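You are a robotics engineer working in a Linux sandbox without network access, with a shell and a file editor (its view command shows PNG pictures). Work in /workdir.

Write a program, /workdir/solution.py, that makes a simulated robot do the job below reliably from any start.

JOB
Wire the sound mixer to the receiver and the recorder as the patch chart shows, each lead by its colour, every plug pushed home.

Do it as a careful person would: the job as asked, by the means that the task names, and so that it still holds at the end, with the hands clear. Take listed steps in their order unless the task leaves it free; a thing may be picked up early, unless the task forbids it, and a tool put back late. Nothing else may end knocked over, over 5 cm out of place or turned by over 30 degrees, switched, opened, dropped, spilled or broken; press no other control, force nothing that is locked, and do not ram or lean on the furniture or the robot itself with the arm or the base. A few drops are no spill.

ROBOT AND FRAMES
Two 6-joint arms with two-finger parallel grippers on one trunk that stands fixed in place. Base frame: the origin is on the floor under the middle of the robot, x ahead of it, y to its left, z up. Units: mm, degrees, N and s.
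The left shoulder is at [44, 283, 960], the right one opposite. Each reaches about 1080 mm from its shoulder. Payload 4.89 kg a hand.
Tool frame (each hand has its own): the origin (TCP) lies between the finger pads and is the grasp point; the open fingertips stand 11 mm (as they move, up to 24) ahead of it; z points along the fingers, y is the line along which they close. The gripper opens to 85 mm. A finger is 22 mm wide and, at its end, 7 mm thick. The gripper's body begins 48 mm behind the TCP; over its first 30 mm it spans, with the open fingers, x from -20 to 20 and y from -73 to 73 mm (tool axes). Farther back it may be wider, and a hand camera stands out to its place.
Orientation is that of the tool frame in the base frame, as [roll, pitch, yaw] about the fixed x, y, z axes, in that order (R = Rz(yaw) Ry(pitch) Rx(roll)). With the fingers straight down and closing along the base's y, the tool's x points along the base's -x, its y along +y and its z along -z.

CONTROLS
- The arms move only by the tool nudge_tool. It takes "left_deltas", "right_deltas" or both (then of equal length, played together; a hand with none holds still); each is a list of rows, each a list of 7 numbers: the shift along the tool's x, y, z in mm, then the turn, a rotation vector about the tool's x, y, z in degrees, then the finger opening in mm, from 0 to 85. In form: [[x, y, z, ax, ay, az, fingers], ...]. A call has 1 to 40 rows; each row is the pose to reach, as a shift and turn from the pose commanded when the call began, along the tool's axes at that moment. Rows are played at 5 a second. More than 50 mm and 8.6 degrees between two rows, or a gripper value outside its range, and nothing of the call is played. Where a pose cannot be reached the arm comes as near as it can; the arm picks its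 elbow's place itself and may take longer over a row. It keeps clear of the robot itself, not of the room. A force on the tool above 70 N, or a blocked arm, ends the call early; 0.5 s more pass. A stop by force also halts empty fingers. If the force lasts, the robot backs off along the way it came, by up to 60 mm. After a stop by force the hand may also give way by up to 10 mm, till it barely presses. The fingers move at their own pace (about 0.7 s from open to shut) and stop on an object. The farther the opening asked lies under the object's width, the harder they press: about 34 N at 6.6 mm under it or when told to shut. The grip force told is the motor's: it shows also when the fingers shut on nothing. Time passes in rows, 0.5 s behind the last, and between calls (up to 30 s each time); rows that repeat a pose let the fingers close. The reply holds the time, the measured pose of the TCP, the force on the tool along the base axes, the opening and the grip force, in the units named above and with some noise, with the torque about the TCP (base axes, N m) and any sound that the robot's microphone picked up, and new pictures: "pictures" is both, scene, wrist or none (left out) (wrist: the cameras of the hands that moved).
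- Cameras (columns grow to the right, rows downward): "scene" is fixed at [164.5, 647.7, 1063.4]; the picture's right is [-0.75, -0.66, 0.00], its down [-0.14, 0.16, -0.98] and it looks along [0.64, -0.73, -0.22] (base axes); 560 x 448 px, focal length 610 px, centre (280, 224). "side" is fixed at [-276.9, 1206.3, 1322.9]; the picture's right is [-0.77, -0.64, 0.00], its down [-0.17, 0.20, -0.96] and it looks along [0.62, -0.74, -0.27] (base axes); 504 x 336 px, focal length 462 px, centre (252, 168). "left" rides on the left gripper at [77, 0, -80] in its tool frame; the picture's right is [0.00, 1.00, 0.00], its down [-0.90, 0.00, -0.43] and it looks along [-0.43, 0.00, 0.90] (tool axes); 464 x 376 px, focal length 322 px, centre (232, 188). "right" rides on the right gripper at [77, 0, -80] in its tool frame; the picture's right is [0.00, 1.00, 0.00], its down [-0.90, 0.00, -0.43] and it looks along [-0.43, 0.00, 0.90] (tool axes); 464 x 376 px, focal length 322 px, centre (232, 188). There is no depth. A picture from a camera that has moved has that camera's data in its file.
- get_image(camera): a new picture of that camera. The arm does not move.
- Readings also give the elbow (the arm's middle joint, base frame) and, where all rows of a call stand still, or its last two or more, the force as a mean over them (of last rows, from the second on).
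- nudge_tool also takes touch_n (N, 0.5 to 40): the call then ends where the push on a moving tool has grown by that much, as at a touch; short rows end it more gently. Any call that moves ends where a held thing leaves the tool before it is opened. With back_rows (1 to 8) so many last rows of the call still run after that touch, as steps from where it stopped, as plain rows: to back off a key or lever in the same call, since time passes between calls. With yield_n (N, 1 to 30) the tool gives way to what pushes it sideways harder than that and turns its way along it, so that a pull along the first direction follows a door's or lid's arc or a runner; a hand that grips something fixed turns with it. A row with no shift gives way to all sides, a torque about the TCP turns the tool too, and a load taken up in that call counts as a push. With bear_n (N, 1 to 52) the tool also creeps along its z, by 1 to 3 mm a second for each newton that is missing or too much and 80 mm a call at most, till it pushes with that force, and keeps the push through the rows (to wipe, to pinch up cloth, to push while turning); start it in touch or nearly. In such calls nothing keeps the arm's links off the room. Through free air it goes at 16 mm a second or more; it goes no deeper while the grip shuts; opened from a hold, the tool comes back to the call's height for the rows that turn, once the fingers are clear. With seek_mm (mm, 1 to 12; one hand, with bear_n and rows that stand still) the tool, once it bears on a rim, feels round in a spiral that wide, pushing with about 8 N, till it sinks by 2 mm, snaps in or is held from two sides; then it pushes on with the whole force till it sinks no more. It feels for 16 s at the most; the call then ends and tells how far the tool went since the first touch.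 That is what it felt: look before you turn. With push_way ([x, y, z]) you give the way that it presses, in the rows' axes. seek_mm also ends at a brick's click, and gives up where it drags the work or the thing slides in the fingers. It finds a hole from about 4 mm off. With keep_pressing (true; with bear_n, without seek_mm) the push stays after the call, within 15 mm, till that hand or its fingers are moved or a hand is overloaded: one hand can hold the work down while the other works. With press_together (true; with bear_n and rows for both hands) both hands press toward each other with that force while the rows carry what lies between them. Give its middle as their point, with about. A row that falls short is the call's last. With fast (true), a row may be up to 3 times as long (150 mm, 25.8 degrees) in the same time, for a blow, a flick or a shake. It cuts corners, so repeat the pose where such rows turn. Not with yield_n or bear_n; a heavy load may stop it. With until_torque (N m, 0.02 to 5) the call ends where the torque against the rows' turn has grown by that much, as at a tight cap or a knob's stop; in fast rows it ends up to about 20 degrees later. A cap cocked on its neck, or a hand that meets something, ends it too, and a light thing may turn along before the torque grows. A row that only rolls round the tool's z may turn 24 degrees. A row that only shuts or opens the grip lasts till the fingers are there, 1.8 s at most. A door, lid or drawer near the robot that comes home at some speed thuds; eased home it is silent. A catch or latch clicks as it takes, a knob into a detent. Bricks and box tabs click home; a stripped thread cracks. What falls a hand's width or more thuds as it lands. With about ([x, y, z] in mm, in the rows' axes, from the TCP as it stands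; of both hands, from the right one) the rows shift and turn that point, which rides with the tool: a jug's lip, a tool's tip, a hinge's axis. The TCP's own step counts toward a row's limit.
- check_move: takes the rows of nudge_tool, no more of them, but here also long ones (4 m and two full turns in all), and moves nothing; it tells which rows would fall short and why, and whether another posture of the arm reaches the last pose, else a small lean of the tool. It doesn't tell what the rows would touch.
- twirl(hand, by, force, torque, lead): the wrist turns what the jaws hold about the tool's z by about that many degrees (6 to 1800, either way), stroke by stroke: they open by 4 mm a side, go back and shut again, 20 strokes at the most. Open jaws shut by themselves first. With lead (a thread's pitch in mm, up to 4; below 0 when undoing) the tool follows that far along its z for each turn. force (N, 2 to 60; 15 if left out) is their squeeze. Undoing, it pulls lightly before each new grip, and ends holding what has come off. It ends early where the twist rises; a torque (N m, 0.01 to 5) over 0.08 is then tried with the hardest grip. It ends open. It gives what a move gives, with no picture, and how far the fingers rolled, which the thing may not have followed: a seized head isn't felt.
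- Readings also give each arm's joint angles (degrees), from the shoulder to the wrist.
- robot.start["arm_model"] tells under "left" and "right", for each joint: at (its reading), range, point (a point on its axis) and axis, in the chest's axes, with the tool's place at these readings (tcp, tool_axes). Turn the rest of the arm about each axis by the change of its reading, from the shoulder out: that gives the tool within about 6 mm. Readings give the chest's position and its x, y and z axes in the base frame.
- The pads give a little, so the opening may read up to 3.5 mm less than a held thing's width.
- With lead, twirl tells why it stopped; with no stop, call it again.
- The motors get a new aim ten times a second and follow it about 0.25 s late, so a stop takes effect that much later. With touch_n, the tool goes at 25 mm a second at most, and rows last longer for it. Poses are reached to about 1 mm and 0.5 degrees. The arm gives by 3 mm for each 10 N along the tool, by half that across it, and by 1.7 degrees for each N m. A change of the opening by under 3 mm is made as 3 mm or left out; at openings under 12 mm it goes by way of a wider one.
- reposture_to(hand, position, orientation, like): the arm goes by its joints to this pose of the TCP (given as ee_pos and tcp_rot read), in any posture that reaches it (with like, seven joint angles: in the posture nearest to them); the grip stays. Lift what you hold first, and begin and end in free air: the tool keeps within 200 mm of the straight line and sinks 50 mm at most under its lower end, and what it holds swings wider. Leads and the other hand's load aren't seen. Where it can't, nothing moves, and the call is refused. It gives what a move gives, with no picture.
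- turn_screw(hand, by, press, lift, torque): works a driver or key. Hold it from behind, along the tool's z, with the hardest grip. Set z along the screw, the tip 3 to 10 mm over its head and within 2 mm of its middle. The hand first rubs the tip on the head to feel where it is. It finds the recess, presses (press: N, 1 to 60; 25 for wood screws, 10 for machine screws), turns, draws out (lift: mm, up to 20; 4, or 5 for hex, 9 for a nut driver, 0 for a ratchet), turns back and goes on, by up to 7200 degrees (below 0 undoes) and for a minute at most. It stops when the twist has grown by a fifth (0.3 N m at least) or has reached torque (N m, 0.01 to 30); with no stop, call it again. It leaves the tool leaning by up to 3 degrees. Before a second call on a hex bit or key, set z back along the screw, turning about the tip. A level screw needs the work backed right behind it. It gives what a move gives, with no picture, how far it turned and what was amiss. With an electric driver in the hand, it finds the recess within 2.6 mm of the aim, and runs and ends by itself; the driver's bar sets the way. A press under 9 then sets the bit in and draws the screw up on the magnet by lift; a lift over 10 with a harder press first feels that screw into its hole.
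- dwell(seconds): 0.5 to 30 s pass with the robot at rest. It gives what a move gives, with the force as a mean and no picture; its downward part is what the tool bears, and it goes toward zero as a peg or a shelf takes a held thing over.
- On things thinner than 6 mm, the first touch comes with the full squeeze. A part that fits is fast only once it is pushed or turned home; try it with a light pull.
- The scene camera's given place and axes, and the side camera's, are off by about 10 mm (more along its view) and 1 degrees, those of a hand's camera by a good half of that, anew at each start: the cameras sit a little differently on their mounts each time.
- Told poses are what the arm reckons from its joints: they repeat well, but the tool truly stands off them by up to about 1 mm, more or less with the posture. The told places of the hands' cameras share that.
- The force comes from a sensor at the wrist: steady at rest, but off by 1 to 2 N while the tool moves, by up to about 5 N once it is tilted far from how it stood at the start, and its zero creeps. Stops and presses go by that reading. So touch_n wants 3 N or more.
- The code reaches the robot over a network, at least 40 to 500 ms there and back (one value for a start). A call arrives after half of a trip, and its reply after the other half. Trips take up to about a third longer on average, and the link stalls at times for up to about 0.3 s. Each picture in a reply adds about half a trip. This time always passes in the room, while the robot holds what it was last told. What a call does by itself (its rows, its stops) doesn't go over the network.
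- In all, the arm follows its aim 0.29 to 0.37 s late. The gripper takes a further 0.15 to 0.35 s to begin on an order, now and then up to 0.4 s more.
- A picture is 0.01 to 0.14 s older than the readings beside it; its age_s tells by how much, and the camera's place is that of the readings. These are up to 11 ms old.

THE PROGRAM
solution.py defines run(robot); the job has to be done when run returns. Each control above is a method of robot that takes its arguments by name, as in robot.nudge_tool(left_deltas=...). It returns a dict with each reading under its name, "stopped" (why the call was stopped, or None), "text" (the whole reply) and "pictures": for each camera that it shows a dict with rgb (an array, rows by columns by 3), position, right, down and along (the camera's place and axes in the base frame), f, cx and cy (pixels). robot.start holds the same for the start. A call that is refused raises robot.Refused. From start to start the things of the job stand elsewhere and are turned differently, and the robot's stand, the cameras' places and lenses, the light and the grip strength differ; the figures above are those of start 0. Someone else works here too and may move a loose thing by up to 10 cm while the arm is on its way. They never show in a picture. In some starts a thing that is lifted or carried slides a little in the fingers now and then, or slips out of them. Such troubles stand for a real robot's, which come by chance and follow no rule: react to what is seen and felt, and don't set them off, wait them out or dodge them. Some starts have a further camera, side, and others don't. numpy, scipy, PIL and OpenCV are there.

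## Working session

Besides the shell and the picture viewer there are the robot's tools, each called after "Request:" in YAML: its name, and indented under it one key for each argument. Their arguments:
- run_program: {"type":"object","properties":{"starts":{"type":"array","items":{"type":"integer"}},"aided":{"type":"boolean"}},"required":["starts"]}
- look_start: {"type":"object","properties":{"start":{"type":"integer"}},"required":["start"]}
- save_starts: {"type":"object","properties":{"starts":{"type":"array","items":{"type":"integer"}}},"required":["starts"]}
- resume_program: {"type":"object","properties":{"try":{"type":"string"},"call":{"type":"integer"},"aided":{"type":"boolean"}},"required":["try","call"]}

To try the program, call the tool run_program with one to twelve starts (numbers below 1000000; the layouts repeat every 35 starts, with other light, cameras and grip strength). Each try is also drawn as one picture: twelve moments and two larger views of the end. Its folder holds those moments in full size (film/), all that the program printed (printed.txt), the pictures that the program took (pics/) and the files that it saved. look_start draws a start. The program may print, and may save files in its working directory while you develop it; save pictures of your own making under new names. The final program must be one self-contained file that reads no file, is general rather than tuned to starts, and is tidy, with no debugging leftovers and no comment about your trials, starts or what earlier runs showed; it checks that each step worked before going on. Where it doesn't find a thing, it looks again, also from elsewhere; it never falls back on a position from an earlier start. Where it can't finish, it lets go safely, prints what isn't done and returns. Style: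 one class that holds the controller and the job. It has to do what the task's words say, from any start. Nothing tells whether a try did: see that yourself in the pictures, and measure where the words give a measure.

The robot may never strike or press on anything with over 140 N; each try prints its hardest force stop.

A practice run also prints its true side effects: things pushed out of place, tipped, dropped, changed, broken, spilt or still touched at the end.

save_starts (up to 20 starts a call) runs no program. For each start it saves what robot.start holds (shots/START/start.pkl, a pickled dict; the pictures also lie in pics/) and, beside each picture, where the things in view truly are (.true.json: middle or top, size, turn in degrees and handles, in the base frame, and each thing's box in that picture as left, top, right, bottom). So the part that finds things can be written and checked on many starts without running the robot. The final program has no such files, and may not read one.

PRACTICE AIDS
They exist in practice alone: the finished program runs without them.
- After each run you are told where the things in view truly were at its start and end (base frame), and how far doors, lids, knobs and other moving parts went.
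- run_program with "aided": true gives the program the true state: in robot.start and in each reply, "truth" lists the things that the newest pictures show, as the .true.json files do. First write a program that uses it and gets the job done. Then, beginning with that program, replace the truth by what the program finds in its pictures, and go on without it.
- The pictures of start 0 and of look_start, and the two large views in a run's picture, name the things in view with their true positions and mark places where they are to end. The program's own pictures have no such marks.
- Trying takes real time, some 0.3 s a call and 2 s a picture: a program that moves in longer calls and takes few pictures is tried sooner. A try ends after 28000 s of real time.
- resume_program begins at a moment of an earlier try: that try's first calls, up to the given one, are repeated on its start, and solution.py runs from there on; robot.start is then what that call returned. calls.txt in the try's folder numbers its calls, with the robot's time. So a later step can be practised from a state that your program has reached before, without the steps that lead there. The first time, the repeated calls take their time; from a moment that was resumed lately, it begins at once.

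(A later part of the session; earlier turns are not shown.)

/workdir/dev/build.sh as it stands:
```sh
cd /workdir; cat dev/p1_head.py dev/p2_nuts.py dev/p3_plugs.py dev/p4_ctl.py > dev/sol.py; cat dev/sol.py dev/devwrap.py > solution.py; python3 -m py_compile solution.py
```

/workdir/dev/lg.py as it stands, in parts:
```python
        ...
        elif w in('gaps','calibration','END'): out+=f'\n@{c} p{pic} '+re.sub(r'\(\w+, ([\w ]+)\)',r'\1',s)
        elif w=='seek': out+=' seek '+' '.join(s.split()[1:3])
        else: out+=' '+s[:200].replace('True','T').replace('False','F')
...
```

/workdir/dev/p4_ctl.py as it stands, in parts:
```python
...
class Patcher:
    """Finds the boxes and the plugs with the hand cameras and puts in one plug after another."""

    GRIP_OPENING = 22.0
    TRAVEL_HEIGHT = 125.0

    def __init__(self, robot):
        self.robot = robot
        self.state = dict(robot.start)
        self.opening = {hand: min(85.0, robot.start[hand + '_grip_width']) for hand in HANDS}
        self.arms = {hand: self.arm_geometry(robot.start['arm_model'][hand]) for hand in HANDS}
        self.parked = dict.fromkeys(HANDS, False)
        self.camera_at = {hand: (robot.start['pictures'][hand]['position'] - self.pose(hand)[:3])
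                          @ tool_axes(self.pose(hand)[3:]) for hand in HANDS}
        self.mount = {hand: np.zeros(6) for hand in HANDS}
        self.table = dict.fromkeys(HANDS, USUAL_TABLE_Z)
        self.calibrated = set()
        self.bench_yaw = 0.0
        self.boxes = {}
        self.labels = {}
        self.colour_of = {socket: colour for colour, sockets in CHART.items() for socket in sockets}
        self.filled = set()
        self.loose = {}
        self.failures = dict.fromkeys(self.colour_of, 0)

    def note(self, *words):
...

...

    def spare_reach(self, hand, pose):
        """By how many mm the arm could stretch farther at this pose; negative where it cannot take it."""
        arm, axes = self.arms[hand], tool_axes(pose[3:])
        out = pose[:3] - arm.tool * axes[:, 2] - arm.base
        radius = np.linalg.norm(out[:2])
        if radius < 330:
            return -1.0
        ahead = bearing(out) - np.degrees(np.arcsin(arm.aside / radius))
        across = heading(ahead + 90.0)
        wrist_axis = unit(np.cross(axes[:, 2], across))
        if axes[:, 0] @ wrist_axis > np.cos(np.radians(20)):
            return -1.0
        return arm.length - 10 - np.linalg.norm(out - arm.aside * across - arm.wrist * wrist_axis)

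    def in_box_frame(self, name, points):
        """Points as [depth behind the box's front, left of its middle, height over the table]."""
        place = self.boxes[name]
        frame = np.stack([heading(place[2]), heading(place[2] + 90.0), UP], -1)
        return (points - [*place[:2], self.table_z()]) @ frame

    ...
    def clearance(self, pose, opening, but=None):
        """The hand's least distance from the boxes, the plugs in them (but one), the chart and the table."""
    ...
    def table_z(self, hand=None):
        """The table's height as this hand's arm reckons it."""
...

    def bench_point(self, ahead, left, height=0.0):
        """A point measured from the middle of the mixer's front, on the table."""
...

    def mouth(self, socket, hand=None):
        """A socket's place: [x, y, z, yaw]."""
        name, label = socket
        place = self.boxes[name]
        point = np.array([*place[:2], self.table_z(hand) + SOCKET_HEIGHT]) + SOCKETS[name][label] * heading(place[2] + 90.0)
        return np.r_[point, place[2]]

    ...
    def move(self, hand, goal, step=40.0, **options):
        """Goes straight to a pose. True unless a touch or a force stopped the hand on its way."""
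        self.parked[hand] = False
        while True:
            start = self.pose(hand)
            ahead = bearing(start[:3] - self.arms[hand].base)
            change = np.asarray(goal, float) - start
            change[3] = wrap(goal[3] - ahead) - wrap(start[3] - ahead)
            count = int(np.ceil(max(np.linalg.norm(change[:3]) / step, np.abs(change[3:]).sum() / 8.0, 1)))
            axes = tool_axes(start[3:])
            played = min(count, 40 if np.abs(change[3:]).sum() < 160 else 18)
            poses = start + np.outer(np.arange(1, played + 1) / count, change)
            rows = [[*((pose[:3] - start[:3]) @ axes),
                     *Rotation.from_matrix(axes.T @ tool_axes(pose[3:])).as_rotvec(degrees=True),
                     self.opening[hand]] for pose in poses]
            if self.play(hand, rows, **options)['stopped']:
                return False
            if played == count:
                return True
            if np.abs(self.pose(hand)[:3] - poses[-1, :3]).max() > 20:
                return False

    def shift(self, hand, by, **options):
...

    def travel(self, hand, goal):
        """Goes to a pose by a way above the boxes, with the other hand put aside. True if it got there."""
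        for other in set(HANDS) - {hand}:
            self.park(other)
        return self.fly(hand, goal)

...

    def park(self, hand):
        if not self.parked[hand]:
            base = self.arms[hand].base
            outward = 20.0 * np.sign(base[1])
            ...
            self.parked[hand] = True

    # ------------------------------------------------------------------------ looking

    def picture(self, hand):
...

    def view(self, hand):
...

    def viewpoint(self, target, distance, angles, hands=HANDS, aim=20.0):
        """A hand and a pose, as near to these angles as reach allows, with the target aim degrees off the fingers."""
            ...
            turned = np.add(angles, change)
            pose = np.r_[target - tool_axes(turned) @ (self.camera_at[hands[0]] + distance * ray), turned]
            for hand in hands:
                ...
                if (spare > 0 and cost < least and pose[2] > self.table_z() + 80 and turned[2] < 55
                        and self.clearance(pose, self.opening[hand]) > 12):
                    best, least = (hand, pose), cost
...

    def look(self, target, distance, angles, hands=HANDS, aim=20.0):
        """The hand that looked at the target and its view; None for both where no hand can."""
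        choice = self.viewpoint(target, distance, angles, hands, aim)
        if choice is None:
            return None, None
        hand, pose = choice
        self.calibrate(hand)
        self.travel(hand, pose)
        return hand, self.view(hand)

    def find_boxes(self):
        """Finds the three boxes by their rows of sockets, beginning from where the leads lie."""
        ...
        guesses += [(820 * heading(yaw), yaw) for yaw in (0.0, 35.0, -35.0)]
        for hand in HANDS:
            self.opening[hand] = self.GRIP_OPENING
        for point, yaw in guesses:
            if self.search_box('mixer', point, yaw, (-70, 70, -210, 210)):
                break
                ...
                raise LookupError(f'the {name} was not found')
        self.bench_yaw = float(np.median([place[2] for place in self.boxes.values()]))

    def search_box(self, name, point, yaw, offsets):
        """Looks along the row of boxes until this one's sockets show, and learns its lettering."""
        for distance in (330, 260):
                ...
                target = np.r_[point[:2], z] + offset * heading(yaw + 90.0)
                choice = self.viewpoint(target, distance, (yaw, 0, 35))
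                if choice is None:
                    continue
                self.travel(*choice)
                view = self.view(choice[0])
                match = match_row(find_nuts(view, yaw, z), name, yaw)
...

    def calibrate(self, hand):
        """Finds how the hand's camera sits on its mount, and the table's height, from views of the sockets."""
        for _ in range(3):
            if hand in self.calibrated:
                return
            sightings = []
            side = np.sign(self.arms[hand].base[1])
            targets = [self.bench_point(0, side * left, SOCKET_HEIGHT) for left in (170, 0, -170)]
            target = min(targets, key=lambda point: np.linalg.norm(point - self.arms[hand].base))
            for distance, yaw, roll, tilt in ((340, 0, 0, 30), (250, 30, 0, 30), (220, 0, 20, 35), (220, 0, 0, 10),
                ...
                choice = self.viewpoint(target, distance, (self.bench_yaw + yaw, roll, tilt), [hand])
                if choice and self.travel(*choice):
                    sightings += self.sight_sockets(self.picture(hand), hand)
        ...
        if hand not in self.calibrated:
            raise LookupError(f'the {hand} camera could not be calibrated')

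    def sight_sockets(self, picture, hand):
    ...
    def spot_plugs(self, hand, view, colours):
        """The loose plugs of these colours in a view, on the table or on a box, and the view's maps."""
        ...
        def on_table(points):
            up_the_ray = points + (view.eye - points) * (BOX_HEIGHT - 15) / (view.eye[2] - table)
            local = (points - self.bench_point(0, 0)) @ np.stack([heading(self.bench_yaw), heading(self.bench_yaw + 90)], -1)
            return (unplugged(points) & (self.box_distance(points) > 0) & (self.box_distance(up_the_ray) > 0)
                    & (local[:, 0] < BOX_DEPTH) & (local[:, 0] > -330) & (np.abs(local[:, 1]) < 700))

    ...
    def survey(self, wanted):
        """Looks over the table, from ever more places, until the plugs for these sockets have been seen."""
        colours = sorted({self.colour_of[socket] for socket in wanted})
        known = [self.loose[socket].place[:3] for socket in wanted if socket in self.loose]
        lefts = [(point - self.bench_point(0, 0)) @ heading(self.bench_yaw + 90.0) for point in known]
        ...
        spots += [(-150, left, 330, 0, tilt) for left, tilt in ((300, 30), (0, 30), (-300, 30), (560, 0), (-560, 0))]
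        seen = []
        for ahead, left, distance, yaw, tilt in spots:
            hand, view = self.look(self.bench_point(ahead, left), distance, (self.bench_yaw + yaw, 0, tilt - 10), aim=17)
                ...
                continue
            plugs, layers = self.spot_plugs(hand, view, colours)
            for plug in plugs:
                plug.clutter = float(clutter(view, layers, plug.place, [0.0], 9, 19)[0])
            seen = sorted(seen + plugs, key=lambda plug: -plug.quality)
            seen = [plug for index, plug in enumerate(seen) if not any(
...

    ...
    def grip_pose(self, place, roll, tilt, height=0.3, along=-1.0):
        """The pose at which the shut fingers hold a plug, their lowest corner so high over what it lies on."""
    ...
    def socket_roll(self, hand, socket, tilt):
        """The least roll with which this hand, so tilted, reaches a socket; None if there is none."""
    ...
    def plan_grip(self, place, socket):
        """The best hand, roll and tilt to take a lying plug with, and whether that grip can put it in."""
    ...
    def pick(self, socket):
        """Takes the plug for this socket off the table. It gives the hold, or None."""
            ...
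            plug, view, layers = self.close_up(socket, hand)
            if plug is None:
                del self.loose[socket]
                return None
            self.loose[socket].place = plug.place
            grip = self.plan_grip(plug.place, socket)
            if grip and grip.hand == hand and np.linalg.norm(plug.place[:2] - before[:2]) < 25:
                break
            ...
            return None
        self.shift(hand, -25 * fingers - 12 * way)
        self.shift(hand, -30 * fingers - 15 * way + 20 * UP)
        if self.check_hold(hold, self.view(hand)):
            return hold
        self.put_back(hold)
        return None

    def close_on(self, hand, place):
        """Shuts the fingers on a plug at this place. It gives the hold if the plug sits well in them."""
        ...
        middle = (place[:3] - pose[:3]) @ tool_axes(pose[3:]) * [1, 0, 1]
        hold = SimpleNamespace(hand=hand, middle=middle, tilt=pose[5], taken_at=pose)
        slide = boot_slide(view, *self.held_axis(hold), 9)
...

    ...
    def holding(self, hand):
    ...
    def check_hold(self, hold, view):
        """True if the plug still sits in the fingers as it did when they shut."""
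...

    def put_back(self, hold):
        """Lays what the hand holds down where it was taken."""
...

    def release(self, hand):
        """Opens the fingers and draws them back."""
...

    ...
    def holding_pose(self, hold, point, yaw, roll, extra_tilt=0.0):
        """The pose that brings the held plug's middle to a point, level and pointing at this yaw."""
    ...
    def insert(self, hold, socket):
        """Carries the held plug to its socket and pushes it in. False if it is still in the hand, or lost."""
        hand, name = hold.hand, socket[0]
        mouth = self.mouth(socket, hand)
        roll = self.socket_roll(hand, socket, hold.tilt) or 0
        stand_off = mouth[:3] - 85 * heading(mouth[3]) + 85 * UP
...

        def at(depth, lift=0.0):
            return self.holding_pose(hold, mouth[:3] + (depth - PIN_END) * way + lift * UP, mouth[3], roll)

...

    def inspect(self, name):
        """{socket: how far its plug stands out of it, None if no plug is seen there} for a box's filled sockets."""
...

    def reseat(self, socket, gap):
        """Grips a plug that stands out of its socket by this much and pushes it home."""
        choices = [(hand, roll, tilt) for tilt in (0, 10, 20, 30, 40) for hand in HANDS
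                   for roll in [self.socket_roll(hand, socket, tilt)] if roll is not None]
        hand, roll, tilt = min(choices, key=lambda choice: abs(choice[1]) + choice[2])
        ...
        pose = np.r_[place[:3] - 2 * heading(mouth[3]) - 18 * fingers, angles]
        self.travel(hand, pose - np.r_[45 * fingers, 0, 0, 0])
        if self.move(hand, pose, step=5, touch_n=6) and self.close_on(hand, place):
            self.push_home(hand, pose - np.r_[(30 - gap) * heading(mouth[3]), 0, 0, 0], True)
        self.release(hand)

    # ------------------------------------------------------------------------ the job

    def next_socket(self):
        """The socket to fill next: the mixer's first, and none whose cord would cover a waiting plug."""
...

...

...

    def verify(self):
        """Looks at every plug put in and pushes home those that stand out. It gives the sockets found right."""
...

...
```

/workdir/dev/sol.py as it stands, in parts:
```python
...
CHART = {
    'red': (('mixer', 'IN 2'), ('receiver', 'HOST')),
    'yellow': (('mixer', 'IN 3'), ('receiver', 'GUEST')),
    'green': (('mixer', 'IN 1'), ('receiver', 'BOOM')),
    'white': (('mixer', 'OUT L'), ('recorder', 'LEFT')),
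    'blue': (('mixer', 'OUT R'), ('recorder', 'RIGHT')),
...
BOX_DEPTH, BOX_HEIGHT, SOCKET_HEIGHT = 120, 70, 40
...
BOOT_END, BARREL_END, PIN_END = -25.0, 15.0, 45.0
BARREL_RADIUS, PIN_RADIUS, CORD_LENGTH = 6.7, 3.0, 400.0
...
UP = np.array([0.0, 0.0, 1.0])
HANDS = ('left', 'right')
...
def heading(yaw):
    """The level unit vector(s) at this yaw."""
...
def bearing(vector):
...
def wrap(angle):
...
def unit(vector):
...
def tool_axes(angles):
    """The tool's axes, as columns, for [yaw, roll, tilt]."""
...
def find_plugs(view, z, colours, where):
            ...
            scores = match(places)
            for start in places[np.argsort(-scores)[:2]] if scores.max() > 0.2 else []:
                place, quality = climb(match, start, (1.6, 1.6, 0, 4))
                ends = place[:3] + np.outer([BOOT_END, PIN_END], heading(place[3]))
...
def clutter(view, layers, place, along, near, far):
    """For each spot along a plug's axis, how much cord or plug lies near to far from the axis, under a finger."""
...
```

View /workdir/dev/o.png

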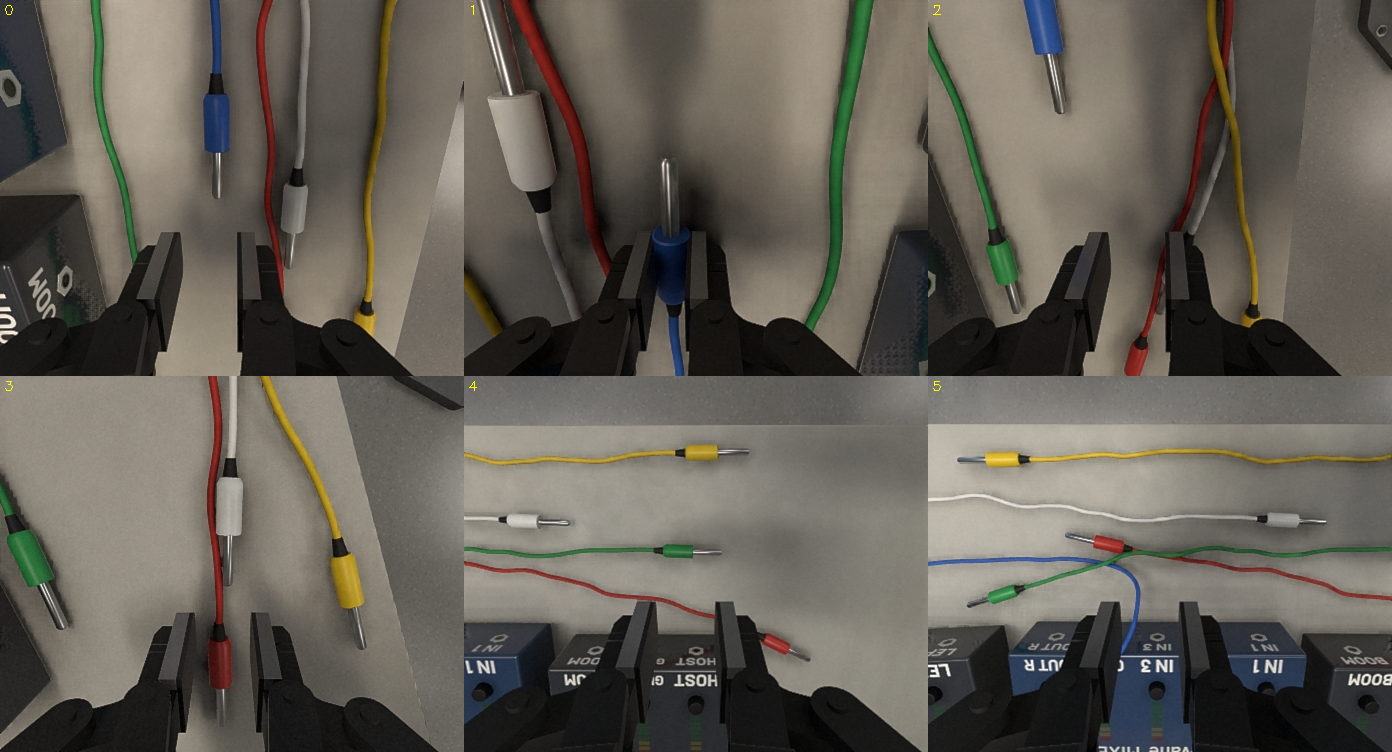

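```bash
cd /workdir && python3 - <<'EOF'
p=open('dev/p4_ctl.py').read()
def rep(a,b,n=1):
    global p
    assert p.count(a)>=1,a
    p=p.replace(a,b) if n==0 else p.replace(a,b,n)
def between(a,b,new):
    global p
    i=p.index(a); j=p.index(b,i) if b else len(p)
    p=p[:i]+new+p[j:]
rep("    GRIP_OPENING = 22.0\n","    GRIP_OPENING = 22.0\n    LOOK_OPENING = 85.0\n")
rep("        self.calibrated = set()\n","        self.hands = list(HANDS)\n        self.calibrated = set()\n")
between("    def spare_reach(","    def in_box_frame(",'''    def posture(self, hand, pose):
        """At this pose: the bearing of the arm, the angle of its last joint, and the mm it could stretch farther."""
        arm, axes = self.arms[hand], tool_axes(pose[3:])
        out = pose[:3] - arm.tool * axes[:, 2] - arm.base
        radius = np.linalg.norm(out[:2])
        ahead = bearing(out) - np.degrees(np.arcsin(arm.aside / max(radius, 200)))
        across = heading(ahead + 90.0)
        wrist_axis = unit(np.cross(axes[:, 2], across))
        spare = arm.length - 10 - np.linalg.norm(out - arm.aside * across - arm.wrist * wrist_axis)
        return ahead, bearing(-wrist_axis @ axes), spare if radius > 330 else -1.0

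    def spare_reach(self, hand, pose):
        """By how many mm the arm could stretch farther at this pose; negative where it cannot take it."""
        _, twist, spare = self.posture(hand, pose)
        return spare if abs(twist) < 165 else -1.0

''')
rep('''    def mouth(self, socket, hand=None):''','''    def on_bench(self, points):
        """Points as [ahead, left] of the middle of the mixer's front."""
        return (points[..., :3] - self.bench_point(0, 0)) @ heading(self.bench_yaw + np.array([0.0, 90.0])).T

    def mouth(self, socket, hand=None):''')
rep('''            ahead = bearing(start[:3] - self.arms[hand].base)
            change = np.asarray(goal, float) - start
            change[3] = wrap(goal[3] - ahead) - wrap(start[3] - ahead)
''','''            turn = sum(self.posture(hand, goal)[:2]) - sum(self.posture(hand, start)[:2])
            change = goal - start
            change[3] = turn + wrap(change[3] - turn)
''')
between("    def travel(","    # ------------------------------------------------------------------------ looking",'''    def travel(self, hand, goal, opening):
        """Goes to a pose by a way above the boxes, with the other hand put aside. True if it got there."""
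        for other in set(HANDS) - {hand}:
            self.park(other)
        return self.fly(hand, goal, opening)

    def fly(self, hand, goal, opening):
        level = self.table_z() + self.TRAVEL_HEIGHT
        start = self.pose(hand)
        if start[2] < level - 10:
            self.shift(hand, (level - start[2]) * UP)
        self.opening[hand] = opening
        if goal[2] < level - 10:
            self.move(hand, np.r_[goal[:2], level, goal[3:]])
            self.move(hand, goal, touch_n=8)
        else:
            self.move(hand, goal)
        return np.abs(wrap(self.pose(hand) - goal)).max() < 5

    def park(self, hand):
        if not self.parked[hand]:
            base = self.arms[hand].base
            outward = 20.0 * np.sign(base[1])
            goal = np.r_[base[:2] + 450 * heading(outward)[:2], self.table_z() + 310, outward, 0, 0]
            self.fly(hand, goal, self.LOOK_OPENING)
            self.parked[hand] = True

''')
rep("def viewpoint(self, target, distance, angles, hands=HANDS, aim=20.0):","def viewpoint(self, target, distance, angles, hands, aim=20.0):")
rep("self.clearance(pose, self.opening[hand]) > 12","self.clearance(pose, self.LOOK_OPENING) > 12")
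rep("(self.camera_at[hands[0]] + distance * ray)","(self.camera_at['left'] + distance * ray)")
between("    def look(","    def find_boxes(",'''    def look(self, target, distance, angles, hands=HANDS, aim=20.0):
        """The hand that looked at the target and its view; None for both where no hand can."""
        while choice := self.viewpoint(target, distance, angles, [hand for hand in hands if hand in self.hands], aim):
            hand, pose = choice
            if self.calibrate(hand):
                self.travel(hand, pose, self.LOOK_OPENING)
                return hand, self.view(hand)
        return None, None

''')
rep('''        for hand in HANDS:
            self.opening[hand] = self.GRIP_OPENING
        for point''','''        for point''')
rep('''        self.bench_yaw = float(np.median([place[2] for place in self.boxes.values()]))
''','''        self.bench_yaw = float(np.median([place[2] for place in self.boxes.values()]))
        self.hands = [hand for hand in HANDS if any(
            self.socket_roll(hand, socket, 20) is not None for socket in self.colour_of)]
''')
rep("choice = self.viewpoint(target, distance, (yaw, 0, 35))","choice = self.viewpoint(target, distance, (yaw, 0, 35), self.hands)")
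rep("                self.travel(*choice)\n","                self.travel(*choice, self.LOOK_OPENING)\n")
rep("if choice and self.travel(*choice):","if choice and self.travel(*choice, self.LOOK_OPENING):")
rep('''from views of the sockets."""
        for _ in range(3):
            if hand in self.calibrated:
                return
''','''from views of the sockets.

        True if that is known now. A hand for which it fails is not used any more.
        """
        for _ in range(2):
            if hand in self.calibrated:
                break
''')
rep('''            raise LookupError(f'the {hand} camera could not be calibrated')
''','''            self.hands.remove(hand)
        return hand in self.calibrated
''')
rep('''            local = (points - self.bench_point(0, 0)) @ np.stack([heading(self.bench_yaw), heading(self.bench_yaw + 90)], -1)
''','''            local = self.on_bench(points)
''')
between("        known = [self.loose","        seen = []\n",'''        lefts = [self.on_bench(self.loose[socket].place)[1] for socket in wanted if socket in self.loose] or [0.0]
        spots = []
        for ahead, offsets, distance, yaw, tilt in (
                (-105, (290, 0, -290, 520, -520), 330, 0, 0), (40, (250, 0, -250), 330, 0, 0),
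                (-80, (150, -150, 430, -430), 260, 35, 0), (-150, (300, 0, -300), 330, 0, 30)):
            spots += [(ahead, left, distance, yaw * np.sign(left), tilt)
                      for left in sorted(offsets, key=lambda left: np.abs(np.subtract(lefts, left)).min())]
''')
rep('''            plugs, layers = self.spot_plugs(hand, view, colours)
            for plug in plugs:
                plug.clutter = float(clutter(view, layers, plug.place, [0.0], 9, 19)[0])
''','''            plugs, _ = self.spot_plugs(hand, view, colours)
''')
rep("        for hand in HANDS:\n            for tilt in (0, 10, 20, 30, 40):","        for hand in self.hands:\n            for tilt in (0, 10, 20, 30, 40):")
rep('''            if grip and grip.hand == hand and np.linalg.norm(plug.place[:2] - before[:2]) < 25:''','''            if grip and grip.hand == hand and np.abs(wrap(plug.place - before)).max() < 30:''')
rep('''        self.opening[hand] = self.GRIP_OPENING
        self.travel(hand, down - np.r_[75 * fingers, 0, 0, 0])
''','''        if not self.travel(hand, down - np.r_[75 * fingers, 0, 0, 0], self.GRIP_OPENING):
            return None
''')
rep('''        self.shift(hand, -25 * fingers - 12 * way)
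        self.shift(hand, -30 * fingers - 15 * way + 20 * UP)
        if self.check_hold(hold, self.view(hand)):
            return hold
        self.put_back(hold)
        return None
''','''        hold.direct = grip.direct
        self.shift(hand, -25 * fingers - 8 * way)
        self.shift(hand, -30 * fingers - 8 * way + 20 * UP)
        return hold
''')
rep("tilt=pose[5], taken_at=pose)","roll=pose[4], tilt=pose[5], taken_at=place)")
between("    def put_back(","    def release(",'''    def reach_toward(self, grip, place, target):
        """The place nearest to the target, on the way to it, at which this grip can lay a plug down."""
        for share in np.arange(1.0, 0.0, -0.05):
            spot = place + share * np.r_[target[:3] - place[:3], wrap(target[3] - place[3])]
            pose, _ = self.grip_pose(np.r_[spot[:2], target[2], spot[3]], grip.roll, grip.tilt)
            if (min(self.spare_reach(grip.hand, pose + np.r_[lift * UP, 0, 0, 0]) for lift in (0, 60)) > 15
                    and self.clearance(pose, self.GRIP_OPENING) > 1):
                return np.r_[spot[:2], target[2], spot[3]]
        return place

    def lay_down(self, hold, place):
        """Lays what the hand holds down at this place and lets go."""
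        hand = hold.hand
        if self.state[hand + '_grip_width'] > 2:
            pose = self.holding_pose(hold, place[:3], place[3], hold.roll)
            fingers = tool_axes(pose[3:])[:, 2]
            if self.move(hand, pose - np.r_[60 * fingers, 0, 0, 0]):
                self.move(hand, pose - np.r_[15 * fingers, 0, 0, 0], touch_n=8)
                self.move(hand, pose + np.r_[1 * UP, 0, 0, 0], step=3, touch_n=6)
        self.release(hand)

''')
between("        def at(depth, lift=0.0):","    def inspect(",'''        def at(depth, lift=0.0, aside=0.0):
            tip = mouth[:3] + depth * way + lift * UP + aside * heading(mouth[3] + 90.0)
            return self.holding_pose(hold, tip - PIN_END * way, mouth[3], roll)

        self.move(hand, at(-25, 25))
        self.move(hand, at(-14), touch_n=8)
        for lift, aside in ((0, 0), (2.2, 0), (-2.2, 0), (0, 2.2), (0, -2.2), (4.4, 0), (-4.4, 0)):
            self.move(hand, at(-7, lift, aside))
            free_force = self.state[hand + '_wrist_force'] @ way
            if not self.check_hold(hold, self.view(hand)):
                break
            self.move(hand, at(13, lift, aside), step=2, touch_n=15)
            self.note('entered', (self.pose(hand) - at(0))[:3] @ way)
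            if (self.pose(hand) - at(0))[:3] @ way < 5:
                continue
            if not self.push_home(hand, way):
                self.shift(hand, -6 * way, step=1.5)
                self.note('pull', self.state[hand + '_wrist_force'] @ way - free_force)
                if self.state[hand + '_wrist_force'] @ way - free_force < 1.5:
                    break
            self.filled.add(socket)
            self.loose.pop(socket, None)
            self.release(hand)
            return True
        self.move(hand, at(-30), step=10)
        self.move(hand, at(-40, 40))
        return False

    def push_home(self, hand, way):
        """Pushes the held plug straight on, harder where it sticks. True if it snapped home."""
        for force in (27, 40):
            start = self.pose(hand)
            self.shift(hand, 50 * way, step=2, touch_n=force)
            self.note('pushed', 'snap' in self.state['text'], (self.pose(hand) - start)[:3] @ way)
            if 'snap' in self.state['text']:
                return True
        return False

''')
rep('''        choices = [(hand, roll, tilt) for tilt in (0, 10, 20, 30, 40) for hand in HANDS
''','''        choices = [(hand, roll, tilt) for tilt in (0, 10, 20, 30, 40) for hand in self.calibrated
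''')
rep("        self.calibrate(hand)\n        mouth = self.mouth(socket, hand)\n        place = mouth","        mouth = self.mouth(socket, hand)\n        place = mouth")
rep('''        self.travel(hand, pose - np.r_[45 * fingers, 0, 0, 0])
        if self.move(hand, pose, step=5, touch_n=6) and self.close_on(hand, place):
            self.push_home(hand, pose - np.r_[(30 - gap) * heading(mouth[3]), 0, 0, 0], True)
        self.release(hand)
''','''        if self.travel(hand, pose - np.r_[45 * fingers, 0, 0, 0], self.GRIP_OPENING):
            if self.move(hand, pose, step=5, touch_n=6) and self.close_on(hand, place):
                self.push_home(hand, heading(mouth[3]))
            self.release(hand)
''')
between("    def next_socket(","    def verify(",'''    def left_of(self, socket):
        return self.on_bench(self.mouth(socket))[1]

    def side_of(self, socket):
        """1 if this socket's lead runs to the left of the mixer, -1 if to the right."""
        return np.sign(self.left_of(CHART[self.colour_of[socket]][1]))

    def resting_place(self, socket, ahead, left):
        """A place on the table for this socket's plug, pointing away from the lead's other end."""
        points_left = self.side_of(socket) * (-1 if socket[0] == 'mixer' else 1)
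        return np.r_[self.bench_point(ahead, left, BARREL_RADIUS), self.bench_yaw + 90.0 * points_left]

    def comb(self):
        """Draws each lead lengthwise to its own side, so that no cord has to be carried across another."""
        for side in (-1, 1):
            leads = [ends for ends in CHART.values() if self.side_of(ends[0]) == side
                     and ends[1] in self.loose and not self.filled & set(ends)]
            leads.sort(key=lambda ends: -self.on_bench(self.loose[ends[1]].place)[0])
            for (inner, outer), ahead in zip(leads, np.linspace(-70, -150, len(leads))):
                target = self.resting_place(outer, ahead, self.left_of(inner) / 2 + side * (CORD_LENGTH + 70))
                for _ in range(3):
                    if outer not in self.loose or self.draw(inner, outer, target):
                        break
                    self.survey([outer])

    def draw(self, inner, outer, target):
        """Pulls a lead by its outer plug toward the target, where that gains enough. False if the pull failed."""
        place = self.loose[outer].place
        grip = self.plan_grip(place, outer)
        if grip is None or np.ptp(self.on_bench(np.array([self.reach_toward(grip, place, target), place]))[:, 1]) < 60:
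            return True
        hold = self.pick(outer)
        if hold is None:
            return False
        spot = self.reach_toward(hold, hold.taken_at, target)
        self.lay_down(hold, spot)
        self.loose[outer].place = spot
        if inner in self.loose:
            trailing = self.loose[inner].place
            trailing[:3] = spot[:3] + (CORD_LENGTH - 2 * BOOT_END) * unit(trailing[:3] - spot[:3])
        return hold.kept

    def wiring_order(self):
        """The sockets in an order in which no cord comes to lie on a plug that still waits."""
        middle = (self.left_of(('mixer', 'IN 3')) + self.left_of(('mixer', 'OUT L'))) / 2
        straying = {self.side_of(socket) for socket, plug in self.loose.items()
                    if self.side_of(socket) * (self.on_bench(plug.place)[1] - middle) < -40}

        def rank(socket):
            side, inner = self.side_of(socket), socket[0] == 'mixer'
            stage = int(inner) if side in straying else 3 - inner
            return stage, side, (-side if inner else side) * self.left_of(socket)

        return sorted(self.colour_of, key=rank)

    def connect(self, socket):
        """Takes the plug for this socket and puts it in, or at least where it can be taken better. True if it is in."""
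        hold = self.pick(socket)
        if hold and hold.direct and self.insert(hold, socket):
            return True
        if hold:
            place = hold.taken_at
            if not hold.direct:
                place = self.reach_toward(hold, place, self.resting_place(socket, -110, self.left_of(socket)))
            self.lay_down(hold, place)
            self.loose[socket].place = place
        return False

    def wire(self, order):
        """Fills those of these sockets that are empty, putting off the troublesome ones."""
        while missing := [socket for socket in order if socket not in self.filled and self.failures[socket] < 6]:
            socket = min(missing, key=lambda socket: self.failures[socket] // 2)
            if socket not in self.loose:
                self.survey([socket])
            if socket not in self.loose:
                self.failures[socket] += 3
            elif not self.connect(socket):
                self.failures[socket] += 1

''')
rep('''            for _ in range(3):
                self.wire()
''','''            self.survey(list(self.colour_of))
            self.wire([socket for socket, plug in self.loose.items() if plug.place[2] > self.table_z() + BOX_HEIGHT])
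            self.comb()
            order = self.wiring_order()
            for _ in range(3):
                self.wire(order)
''')
rep('''                self.move(hand, pose + np.r_[1 * UP, 0, 0, 0], step=3, touch_n=6)
        self.release(hand)
''','''                self.move(hand, pose + np.r_[1 * UP, 0, 0, 0], step=3, touch_n=6)
        kept = self.holding(hand)
        self.release(hand)
        return kept
''')
rep('''at this place and lets go."""''','''at this place and lets go. False if the plug was lost on the way."""''')
rep("        self.lay_down(hold, spot)\n","        if not self.lay_down(hold, spot):\n            return False\n")
rep("        return hold.kept\n","        return True\n")
rep('''            if plug is None:
                del self.loose[socket]
                return None
''','''            if plug is None:
                self.survey([socket])
                return None
''')
rep("                    self.survey([outer])\n","")
open('dev/p4_ctl.py','w').write(p)

p=open('dev/p3_plugs.py').read()
rep('''            for start in places[np.argsort(-scores)[:2]] if scores.max() > 0.2 else []:
''','''            first = places[scores.argmax()]
            others = np.abs(wrap(places[:, 3] - first[3])) > 25
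            for start in (first, places[others][scores[others].argmax()], first + [0, 0, 0, 180]) if scores.max() > 0.2 else []:
''')
open('dev/p3_plugs.py','w').write(p)
p=open('dev/lg.py').read()
rep("elif w=='seek'","elif w=='END': out+='\\n'+s\n        elif w=='seek'")
open('dev/lg.py','w').write(p)
EOF
sh dev/build.sh; python3 -m pyflakes dev/sol.py 2>/dev/null
```

```text
(no output)
```

Request:
run_program:
  starts: [1,4,5,6,8,14,16,26]
  aided: true

```text
start 1: the program ran to its end; ended at 969 s after 490 calls; force stops 0; side effects: none; picture: runs/009_start1/film.png
truly, at the start (base frame, mm): red jack lead middle [686.0, 424.0, 743.0]; red jack plug middle [536.0, 603.0, 747.0], turned 41.0 degrees; red jack plug middle [835.0, 246.0, 747.0], turned 40.0 degrees; yellow jack lead middle [733.0, 319.0, 743.0]; yellow jack plug middle [565.0, 480.0, 747.0], turned 46.0 degrees; yellow jack plug middle [914.0, 175.0, 747.0], turned 58.0 degrees; green jack lead middle [788.0, 378.0, 743.0]; green jack plug middle [623.0, 542.0, 747.0], turned 45.0 degrees; green jack plug middle [952.0, 213.0, 747.0], turned 45.0 degrees; white jack lead middle [792.0, 239.0, 743.0]; white jack plug middle [615.0, 391.0, 747.0], turned 50.0 degrees; white jack plug middle [969.0, 88.0, 747.0], turned 51.0 degrees; blue jack lead middle [807.0, 305.0, 744.0]; blue jack plug middle [636.0, 463.0, 747.0], turned -41.0 degrees; blue jack plug middle [977.0, 145.0, 747.0], turned 47.0 degrees; microphone receiver middle [714.0, 587.0, 780.0], turned -45.0 degrees
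truly, at the end (base frame, mm): red jack lead middle [655.0, 404.0, 760.0]; red jack plug middle [634.0, 575.0, 780.0], turned -35.0 degrees; red jack plug middle [807.0, 402.0, 780.0], turned -46.0 degrees; yellow jack lead middle [720.0, 369.0, 768.0]; yellow jack plug middle [669.0, 540.0, 780.0], turned -36.0 degrees; yellow jack plug middle [842.0, 367.0, 780.0], turned 132.0 degrees; green jack lead middle [657.0, 397.0, 757.0]; green jack plug middle [705.0, 505.0, 780.0], turned -33.0 degrees; green jack plug middle [813.0, 348.0, 760.0], turned 54.0 degrees; white jack lead middle [846.0, 189.0, 760.0]; white jack plug middle [878.0, 332.0, 780.0], turned -44.0 degrees; white jack plug middle [988.0, 222.0, 780.0], turned -46.0 degrees; blue jack lead middle [877.0, 205.0, 760.0]; blue jack plug middle [913.0, 297.0, 780.0], turned 135.0 degrees; blue jack plug middle [1031.0, 180.0, 780.0], turned 136.0 degrees; microphone receiver middle [715.0, 587.0, 780.0], turned -45.0 degrees
Not done: the green plug is not known to be home in IN 1 of the mixer.

start 4: the program ran to its end; ended at 886 s after 470 calls; force stops 0; side effects: none; picture: runs/009_start4/film.png
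truly, at the start (base frame, mm): red jack lead middle [756.0, 184.0, 743.0]; red jack plug middle [824.0, 406.0, 747.0], turned -27.0 degrees; red jack plug middle [708.0, -44.0, 747.0], turned -7.0 degrees; yellow jack lead middle [625.0, 92.0, 743.0]; yellow jack plug middle [620.0, 325.0, 747.0], turned 1.0 degrees; yellow jack plug middle [628.0, -141.0, 747.0], turned 1.0 degrees; green jack lead middle [724.0, 69.0, 747.0]; green jack plug middle [716.0, 301.0, 747.0], turned -2.0 degrees; green jack plug middle [768.0, -158.0, 747.0], turned -159.0 degrees; white jack lead middle [674.0, -84.0, 743.0]; white jack plug middle [686.0, 148.0, 747.0], turned -2.0 degrees; white jack plug middle [663.0, -317.0, 747.0], turned -2.0 degrees; blue jack lead middle [745.0, -108.0, 761.0]; blue jack plug middle [849.0, -63.0, 820.0], turned 113.0 degrees; blue jack plug middle [733.0, -320.0, 747.0], turned -2.0 degrees; microphone receiver middle [870.0, 260.0, 780.0], turned -90.0 degrees
truly, at the end (base frame, mm): red jack lead middle [693.0, 189.0, 761.0]; red jack plug middle [806.0, 310.0, 780.0], turned 12.0 degrees; red jack plug middle [806.0, 71.0, 780.0], turned -105.0 degrees; yellow jack lead middle [693.0, 137.0, 759.0]; yellow jack plug middle [806.0, 260.0, 780.0], turned -52.0 degrees; yellow jack plug middle [806.0, 21.0, 780.0], turned -119.0 degrees; green jack lead middle [679.0, 167.0, 762.0]; green jack plug middle [806.0, 210.0, 780.0], turned -90.0 degrees; green jack plug middle [806.0, 120.0, 780.0], turned -90.0 degrees; white jack lead middle [683.0, -108.0, 763.0]; white jack plug middle [806.0, -29.0, 780.0], turned 61.0 degrees; white jack plug middle [806.0, -190.0, 780.0], turned -90.0 degrees; blue jack lead middle [740.0, -124.0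, 766.0]; blue jack plug middle [806.0, -80.0, 780.0], turned 109.0 degrees; blue jack plug middle [806.0, -250.0, 780.0], turned -90.0 degrees; battery box middle [680.0, -845.0, 754.0], turned -98.0 degrees

start 5: the program ran to its end; ended at 771 s after 434 calls; force stops 0; side effects: none; picture: runs/009_start5/film.png
truly, at the start (base frame, mm): red jack lead middle [742.0, 7.0, 743.0]; red jack plug middle [737.0, 240.0, 747.0], turned 3.0 degrees; red jack plug middle [729.0, -225.0, 747.0], turned -4.0 degrees; yellow jack lead middle [687.0, 9.0, 743.0]; yellow jack plug middle [677.0, 242.0, 747.0], turned 3.0 degrees; yellow jack plug middle [697.0, -224.0, 747.0], turned 3.0 degrees; green jack lead middle [829.0, -3.0, 743.0]; green jack plug middle [835.0, 230.0, 747.0], turned -1.0 degrees; green jack plug middle [822.0, -236.0, 747.0], turned -1.0 degrees; white jack lead middle [726.0, -88.0, 743.0]; white jack plug middle [733.0, 145.0, 747.0], turned -2.0 degrees; white jack plug middle [718.0, -321.0, 747.0], turned -1.0 degrees; blue jack lead middle [769.0, -139.0, 743.0]; blue jack plug middle [777.0, 93.0, 747.0], turned -1.0 degrees; blue jack plug middle [761.0, -372.0, 747.0], turned -1.0 degrees
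truly, at the end (base frame, mm): red jack lead middle [745.0, 130.0, 759.0]; red jack plug middle [856.0, 260.0, 780.0], turned -72.0 degrees; red jack plug middle [856.0, 10.0, 780.0], turned 96.0 degrees; yellow jack lead middle [745.0, 82.0, 762.0]; yellow jack plug middle [856.0, 210.0, 780.0], turned -74.0 degrees; yellow jack plug middle [856.0, -40.0, 780.0], turned 120.0 degrees; green jack lead middle [730.0, 102.0, 761.0]; green jack plug middle [856.0, 160.0, 780.0], turned -87.0 degrees; green jack plug middle [856.0, 60.0, 780.0], turned 93.0 degrees; white jack lead middle [733.0, -177.0, 761.0]; white jack plug middle [856.0, -90.0, 780.0], turned 79.0 degrees; white jack plug middle [856.0, -253.0, 780.0], turned -98.0 degrees; blue jack lead middle [734.0, -229.0, 760.0]; blue jack plug middle [856.0, -140.0, 780.0], turned 75.0 degrees; blue jack plug middle [856.0, -313.0, 780.0], turned -133.0 degrees

start 6: the program ran to its end; ended at 1110 s after 492 calls; force stops 0; side effects: none; picture: runs/009_start6/film.png
truly, at the start (base frame, mm): red jack lead middle [760.0, -43.0, 743.0]; red jack plug middle [760.0, 190.0, 747.0], turned 1.0 degrees; red jack plug middle [759.0, -276.0, 747.0], turned 5.0 degrees; yellow jack lead middle [696.0, 7.0, 743.0]; yellow jack plug middle [697.0, 240.0, 747.0], turned 0.0 degrees; yellow jack plug middle [696.0, -226.0, 747.0], turned 0.0 degrees; green jack lead middle [791.0, -7.0, 744.0]; green jack plug middle [802.0, 225.0, 747.0], turned 2.0 degrees; green jack plug middle [723.0, -226.0, 747.0], turned 146.0 degrees; white jack lead middle [712.0, -206.0, 743.0]; white jack plug middle [722.0, 27.0, 747.0], turned 9.0 degrees; white jack plug middle [701.0, -439.0, 747.0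], turned -2.0 degrees; blue jack lead middle [776.0, -169.0, 747.0]; blue jack plug middle [679.0, 40.0, 747.0], turned 30.0 degrees; blue jack plug middle [808.0, -395.0, 747.0], turned 177.0 degrees
truly, at the end (base frame, mm): red jack lead middle [746.0, 84.0, 760.0]; red jack plug middle [856.0, 218.0, 780.0], turned -89.0 degrees; red jack plug middle [856.0, -40.0, 780.0], turned -118.0 degrees; yellow jack lead middle [746.0, 36.0, 761.0]; yellow jack plug middle [856.0, 168.0, 780.0], turned 22.0 degrees; yellow jack plug middle [856.0, -90.0, 780.0], turned 109.0 degrees; green jack lead middle [730.0, 59.0, 762.0]; green jack plug middle [856.0, 118.0, 780.0], turned 89.0 degrees; green jack plug middle [856.0, 10.0, 780.0], turned 90.0 degrees; white jack lead middle [734.0, -233.0, 763.0]; white jack plug middle [856.0, -140.0, 780.0], turned 73.0 degrees; white jack plug middle [856.0, -314.0, 780.0], turned -175.0 degrees; blue jack lead middle [733.0, -281.0, 762.0]; blue jack plug middle [855.0, -190.0, 780.0], turned -90.0 degrees; blue jack plug middle [856.0, -374.0, 780.0], turned -90.0 degrees

start 8: the program ran to its end; ended at 1248 s after 602 calls; force stops 0; side effects: none; picture: runs/009_start8/film.png
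truly, at the start (base frame, mm): red jack lead middle [736.0, 33.0, 743.0]; red jack plug middle [723.0, 266.0, 747.0], turned 3.0 degrees; red jack plug middle [745.0, -200.0, 747.0], turned 13.0 degrees; yellow jack lead middle [707.0, 9.0, 745.0]; yellow jack plug middle [691.0, 240.0, 747.0], turned 2.0 degrees; yellow jack plug middle [773.0, -210.0, 747.0], turned -62.0 degrees; green jack lead middle [827.0, 34.0, 745.0]; green jack plug middle [826.0, 267.0, 747.0], turned 0.0 degrees; green jack plug middle [814.0, -198.0, 747.0], turned -179.0 degrees; white jack lead middle [713.0, -110.0, 744.0]; white jack plug middle [773.0, 114.0, 747.0], turned -30.0 degrees; white jack plug middle [683.0, -341.0, 747.0], turned -4.0 degrees; blue jack lead middle [810.0, -137.0, 744.0]; blue jack plug middle [805.0, 95.0, 747.0], turned -38.0 degrees; blue jack plug middle [810.0, -369.0, 747.0], turned 0.0 degrees; microphone receiver middle [920.0, 210.0, 780.0], turned -90.0 degrees
truly, at the end (base frame, mm): red jack lead middle [725.0, 37.0, 759.0]; red jack plug middle [814.0, 202.0, 780.0], turned -57.0 degrees; red jack plug middle [814.0, -23.0, 780.0], turned 108.0 degrees; yellow jack lead middle [705.0, 8.0, 771.0]; yellow jack plug middle [832.0, 156.0, 780.0], turned 113.0 degrees; yellow jack plug middle [774.0, -50.0, 747.0], turned 132.0 degrees; green jack lead middle [754.0, -21.0, 770.0]; green jack plug middle [851.0, 109.0, 780.0], turned 112.0 degrees; green jack plug middle [802.0, 25.0, 780.0], turned 104.0 degrees; white jack lead middle [745.0, -148.0, 767.0]; white jack plug middle [853.0, -242.0, 780.0], turned 87.0 degrees; white jack plug middle [839.0, -120.0, 780.0], turned 121.0 degrees; blue jack lead middle [748.0, -175.0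, 760.0]; blue jack plug middle [800.0, -160.0, 749.0], turned 76.0 degrees; blue jack plug middle [855.0, -302.0, 780.0], turned 93.0 degrees
Not done: the yellow plug is not known to be home in IN 3 of the mixer.
Not done: the blue plug is not known to be home in OUT R of the mixer.

start 14: the program ran to its end; ended at 1233 s after 588 calls; force stops 0; side effects: none; picture: runs/009_start14/film.png
truly, at the start (base frame, mm): red jack lead middle [758.0, 115.0, 743.0]; red jack plug middle [755.0, 348.0, 747.0], turned 1.0 degrees; red jack plug middle [766.0, -118.0, 747.0], turned 3.0 degrees; yellow jack lead middle [677.0, 122.0, 743.0]; yellow jack plug middle [680.0, 355.0, 747.0], turned 1.0 degrees; yellow jack plug middle [674.0, -111.0, 747.0], turned 0.0 degrees; green jack lead middle [832.0, 19.0, 743.0]; green jack plug middle [828.0, 252.0, 747.0], turned 1.0 degrees; green jack plug middle [836.0, -214.0, 747.0], turned 1.0 degrees; white jack lead middle [720.0, -81.0, 746.0]; white jack plug middle [660.0, 138.0, 748.0], turned 0.0 degrees; white jack plug middle [737.0, -312.0, 747.0], turned 4.0 degrees; blue jack lead middle [734.0, 14.0, 744.0]; blue jack plug middle [726.0, 246.0, 747.0], turned 6.0 degrees; blue jack plug middle [752.0, -217.0, 747.0], turned 4.0 degrees; sound recorder middle [920.0, -230.0, 780.0], turned -90.0 degrees
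truly, at the end (base frame, mm): red jack lead middle [745.0, 182.0, 759.0]; red jack plug middle [856.0, 310.0, 780.0], turned 58.0 degrees; red jack plug middle [856.0, 60.0, 780.0], turned 103.0 degrees; yellow jack lead middle [743.0, 137.0, 761.0]; yellow jack plug middle [856.0, 260.0, 780.0], turned -54.0 degrees; yellow jack plug middle [851.0, 10.0, 780.0], turned -105.0 degrees; green jack lead middle [731.0, 166.0, 760.0]; green jack plug middle [856.0, 210.0, 780.0], turned -89.0 degrees; green jack plug middle [856.0, 110.0, 780.0], turned 92.0 degrees; white jack lead middle [787.0, -75.0, 782.0]; white jack plug middle [856.0, -40.0, 780.0], turned 90.0 degrees; white jack plug middle [856.0, -200.0, 780.0], turned 90.0 degrees; blue jack lead middle [751.0, -145.0, 777.0]; blue jack plug middle [856.0, -90.0, 780.0], turned -90.0 degrees; blue jack plug middle [856.0, -260.0, 780.0], turned 90.0 degrees

start 16: the program ran to its end; ended at 1220 s after 615 calls; force stops 0; side effects: none; picture: runs/009_start16/film.png
truly, at the start (base frame, mm): red jack lead middle [699.0, 69.0, 743.0]; red jack plug middle [711.0, 302.0, 747.0], turned -2.0 degrees; red jack plug middle [688.0, -163.0, 747.0], turned -2.0 degrees; yellow jack lead middle [645.0, 92.0, 743.0]; yellow jack plug middle [665.0, 324.0, 747.0], turned -2.0 degrees; yellow jack plug middle [590.0, -133.0, 747.0], turned -179.0 degrees; green jack lead middle [757.0, 74.0, 743.0]; green jack plug middle [754.0, 307.0, 747.0], turned 4.0 degrees; green jack plug middle [731.0, -157.0, 747.0], turned -13.0 degrees; white jack lead middle [660.0, -51.0, 743.0]; white jack plug middle [687.0, 180.0, 747.0], turned -6.0 degrees; white jack plug middle [633.0, -283.0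, 747.0], turned -6.0 degrees; blue jack lead middle [777.0, -109.0, 744.0]; blue jack plug middle [745.0, 122.0, 747.0], turned -78.0 degrees; blue jack plug middle [806.0, -340.0, 747.0], turned 6.0 degrees; sound recorder middle [862.0, -214.0, 780.0], turned -88.0 degrees
truly, at the end (base frame, mm): red jack lead middle [686.0, 187.0, 759.0]; red jack plug middle [806.0, 312.0, 780.0], turned -70.0 degrees; red jack plug middle [782.0, 72.0, 783.0], turned 84.0 degrees; yellow jack lead middle [680.0, 153.0, 758.0]; yellow jack plug middle [805.0, 262.0, 780.0], turned -75.0 degrees; yellow jack plug middle [774.0, 23.0, 786.0], turned 93.0 degrees; green jack lead middle [644.0, 202.0, 755.0]; green jack plug middle [804.0, 212.0, 780.0], turned -19.0 degrees; green jack plug middle [702.0, 86.0, 747.0], turned -106.0 degrees; white jack lead middle [667.0, -108.0, 759.0]; white jack plug middle [766.0, -27.0, 788.0], turned -92.0 degrees; white jack plug middle [806.0, -184.0, 780.0], turned -100.0 degrees; blue jack lead middle [732.0, 7.0, 759.0]; blue jack plug middle [758.0, -76.0, 790.0], turned 81.0 degrees; blue jack plug middle [786.0, -118.0, 747.0], turned 179.0 degrees; battery box middle [680.0, -845.0, 754.0], turned -98.0 degrees
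Not done: the green plug is not known to be home in IN 1 of the mixer.
Not done: the blue plug is not known to be home in RIGHT of the recorder.

start 26: the program ran to its end; ended at 1101 s after 562 calls; force stops 0; side effects: none; picture: runs/009_start26/film.png
truly, at the start (base frame, mm): red jack lead middle [732.0, 159.0, 745.0]; red jack plug middle [708.0, 389.0, 747.0], turned 2.0 degrees; red jack plug middle [800.0, -61.0, 747.0], turned -54.0 degrees; yellow jack lead middle [648.0, 149.0, 743.0]; yellow jack plug middle [648.0, 382.0, 747.0], turned -1.0 degrees; yellow jack plug middle [654.0, -84.0, 747.0], turned 3.0 degrees; green jack lead middle [774.0, 110.0, 743.0]; green jack plug middle [774.0, 343.0, 747.0], turned 0.0 degrees; green jack plug middle [774.0, -123.0, 747.0], turned -1.0 degrees; white jack lead middle [626.0, 65.0, 743.0]; white jack plug middle [620.0, 298.0, 747.0], turned 2.0 degrees; white jack plug middle [637.0, -167.0, 747.0], turned 5.0 degrees; blue jack lead middle [721.0, 13.0, 743.0]; blue jack plug middle [736.0, 245.0, 747.0], turned -2.0 degrees; blue jack plug middle [707.0, -220.0, 747.0], turned -1.0 degrees; microphone receiver middle [864.0, 304.0, 780.0], turned -94.0 degrees
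truly, at the end (base frame, mm): red jack lead middle [736.0, 171.0, 776.0]; red jack plug middle [798.0, 346.0, 780.0], turned -70.0 degrees; red jack plug middle [802.0, 106.0, 780.0], turned 92.0 degrees; yellow jack lead middle [696.0, 152.0, 773.0]; yellow jack plug middle [801.0, 296.0, 780.0], turned -95.0 degrees; yellow jack plug middle [803.0, 56.0, 780.0], turned 110.0 degrees; green jack lead middle [731.0, 149.0, 768.0]; green jack plug middle [804.0, 246.0, 780.0], turned -89.0 degrees; green jack plug middle [803.0, -41.0, 747.0], turned -174.0 degrees; white jack lead middle [683.0, -81.0, 760.0]; white jack plug middle [804.0, 7.0, 780.0], turned -26.0 degrees; white jack plug middle [806.0, -160.0, 780.0], turned 125.0 degrees; blue jack lead middle [735.0, -69.0, 770.0]; blue jack plug middle [805.0, -43.0, 780.0], turned -90.0 degrees; blue jack plug middle [806.0, -220.0, 780.0], turned -101.0 degrees; battery box middle [680.0, -795.0, 754.0], turned -98.0 degrees
Not done: the green plug is not known to be home in IN 1 of the mixer.
```

```bash
cd /workdir; for d in runs/009*; do echo $d $(tail -qn1 $d/log.txt); done
```

```text
runs/009_start1 # END filled 9 failures {('receiver', 'HOST'): 1, ('receiver', 'GUEST'): 1, ('mixer', 'IN 1'): 6, ('mixer', 'OUT R'): 2, ('recorder', 'RIGHT'): 1} real 770
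runs/009_start14 # END filled 10 failures {('receiver', 'HOST'): 1, ('mixer', 'IN 3'): 2, ('mixer', 'OUT L'): 2, ('recorder', 'LEFT'): 1, ('mixer', 'OUT R'): 1, ('recorder', 'RIGHT'): 1} real 909
runs/009_start16 # END filled 8 failures {('receiver', 'HOST'): 1, ('receiver', 'GUEST'): 1, ('mixer', 'IN 1'): 6, ('recorder', 'LEFT'): 1, ('mixer', 'OUT R'): 2, ('recorder', 'RIGHT'): 6} real 924
runs/009_start26 # END filled 9 failures {('receiver', 'HOST'): 1, ('receiver', 'GUEST'): 1, ('mixer', 'IN 1'): 6, ('recorder', 'LEFT'): 1, ('mixer', 'OUT R'): 3} real 822
runs/009_start4 # END filled 10 failures {('mixer', 'IN 2'): 3, ('receiver', 'GUEST'): 1, ('recorder', 'LEFT'): 1, ('recorder', 'RIGHT'): 1} real 699
runs/009_start5 # END filled 10 failures {('receiver', 'HOST'): 1, ('receiver', 'GUEST'): 1, ('recorder', 'LEFT'): 1} real 590
runs/009_start6 # END filled 10 failures {('receiver', 'HOST'): 1, ('receiver', 'GUEST'): 1, ('mixer', 'IN 1'): 1, ('receiver', 'BOOM'): 1, ('recorder', 'LEFT'): 1, ('mixer', 'OUT R'): 1, ('recorder', 'RIGHT'): 1} real 781
runs/009_start8 # END filled 8 failures {('receiver', 'HOST'): 1, ('mixer', 'IN 3'): 6, ('mixer', 'IN 1'): 1, ('receiver', 'BOOM'): 1, ('mixer', 'OUT L'): 1, ('recorder', 'LEFT'): 2, ('mixer', 'OUT R'): 6} real 1021
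```

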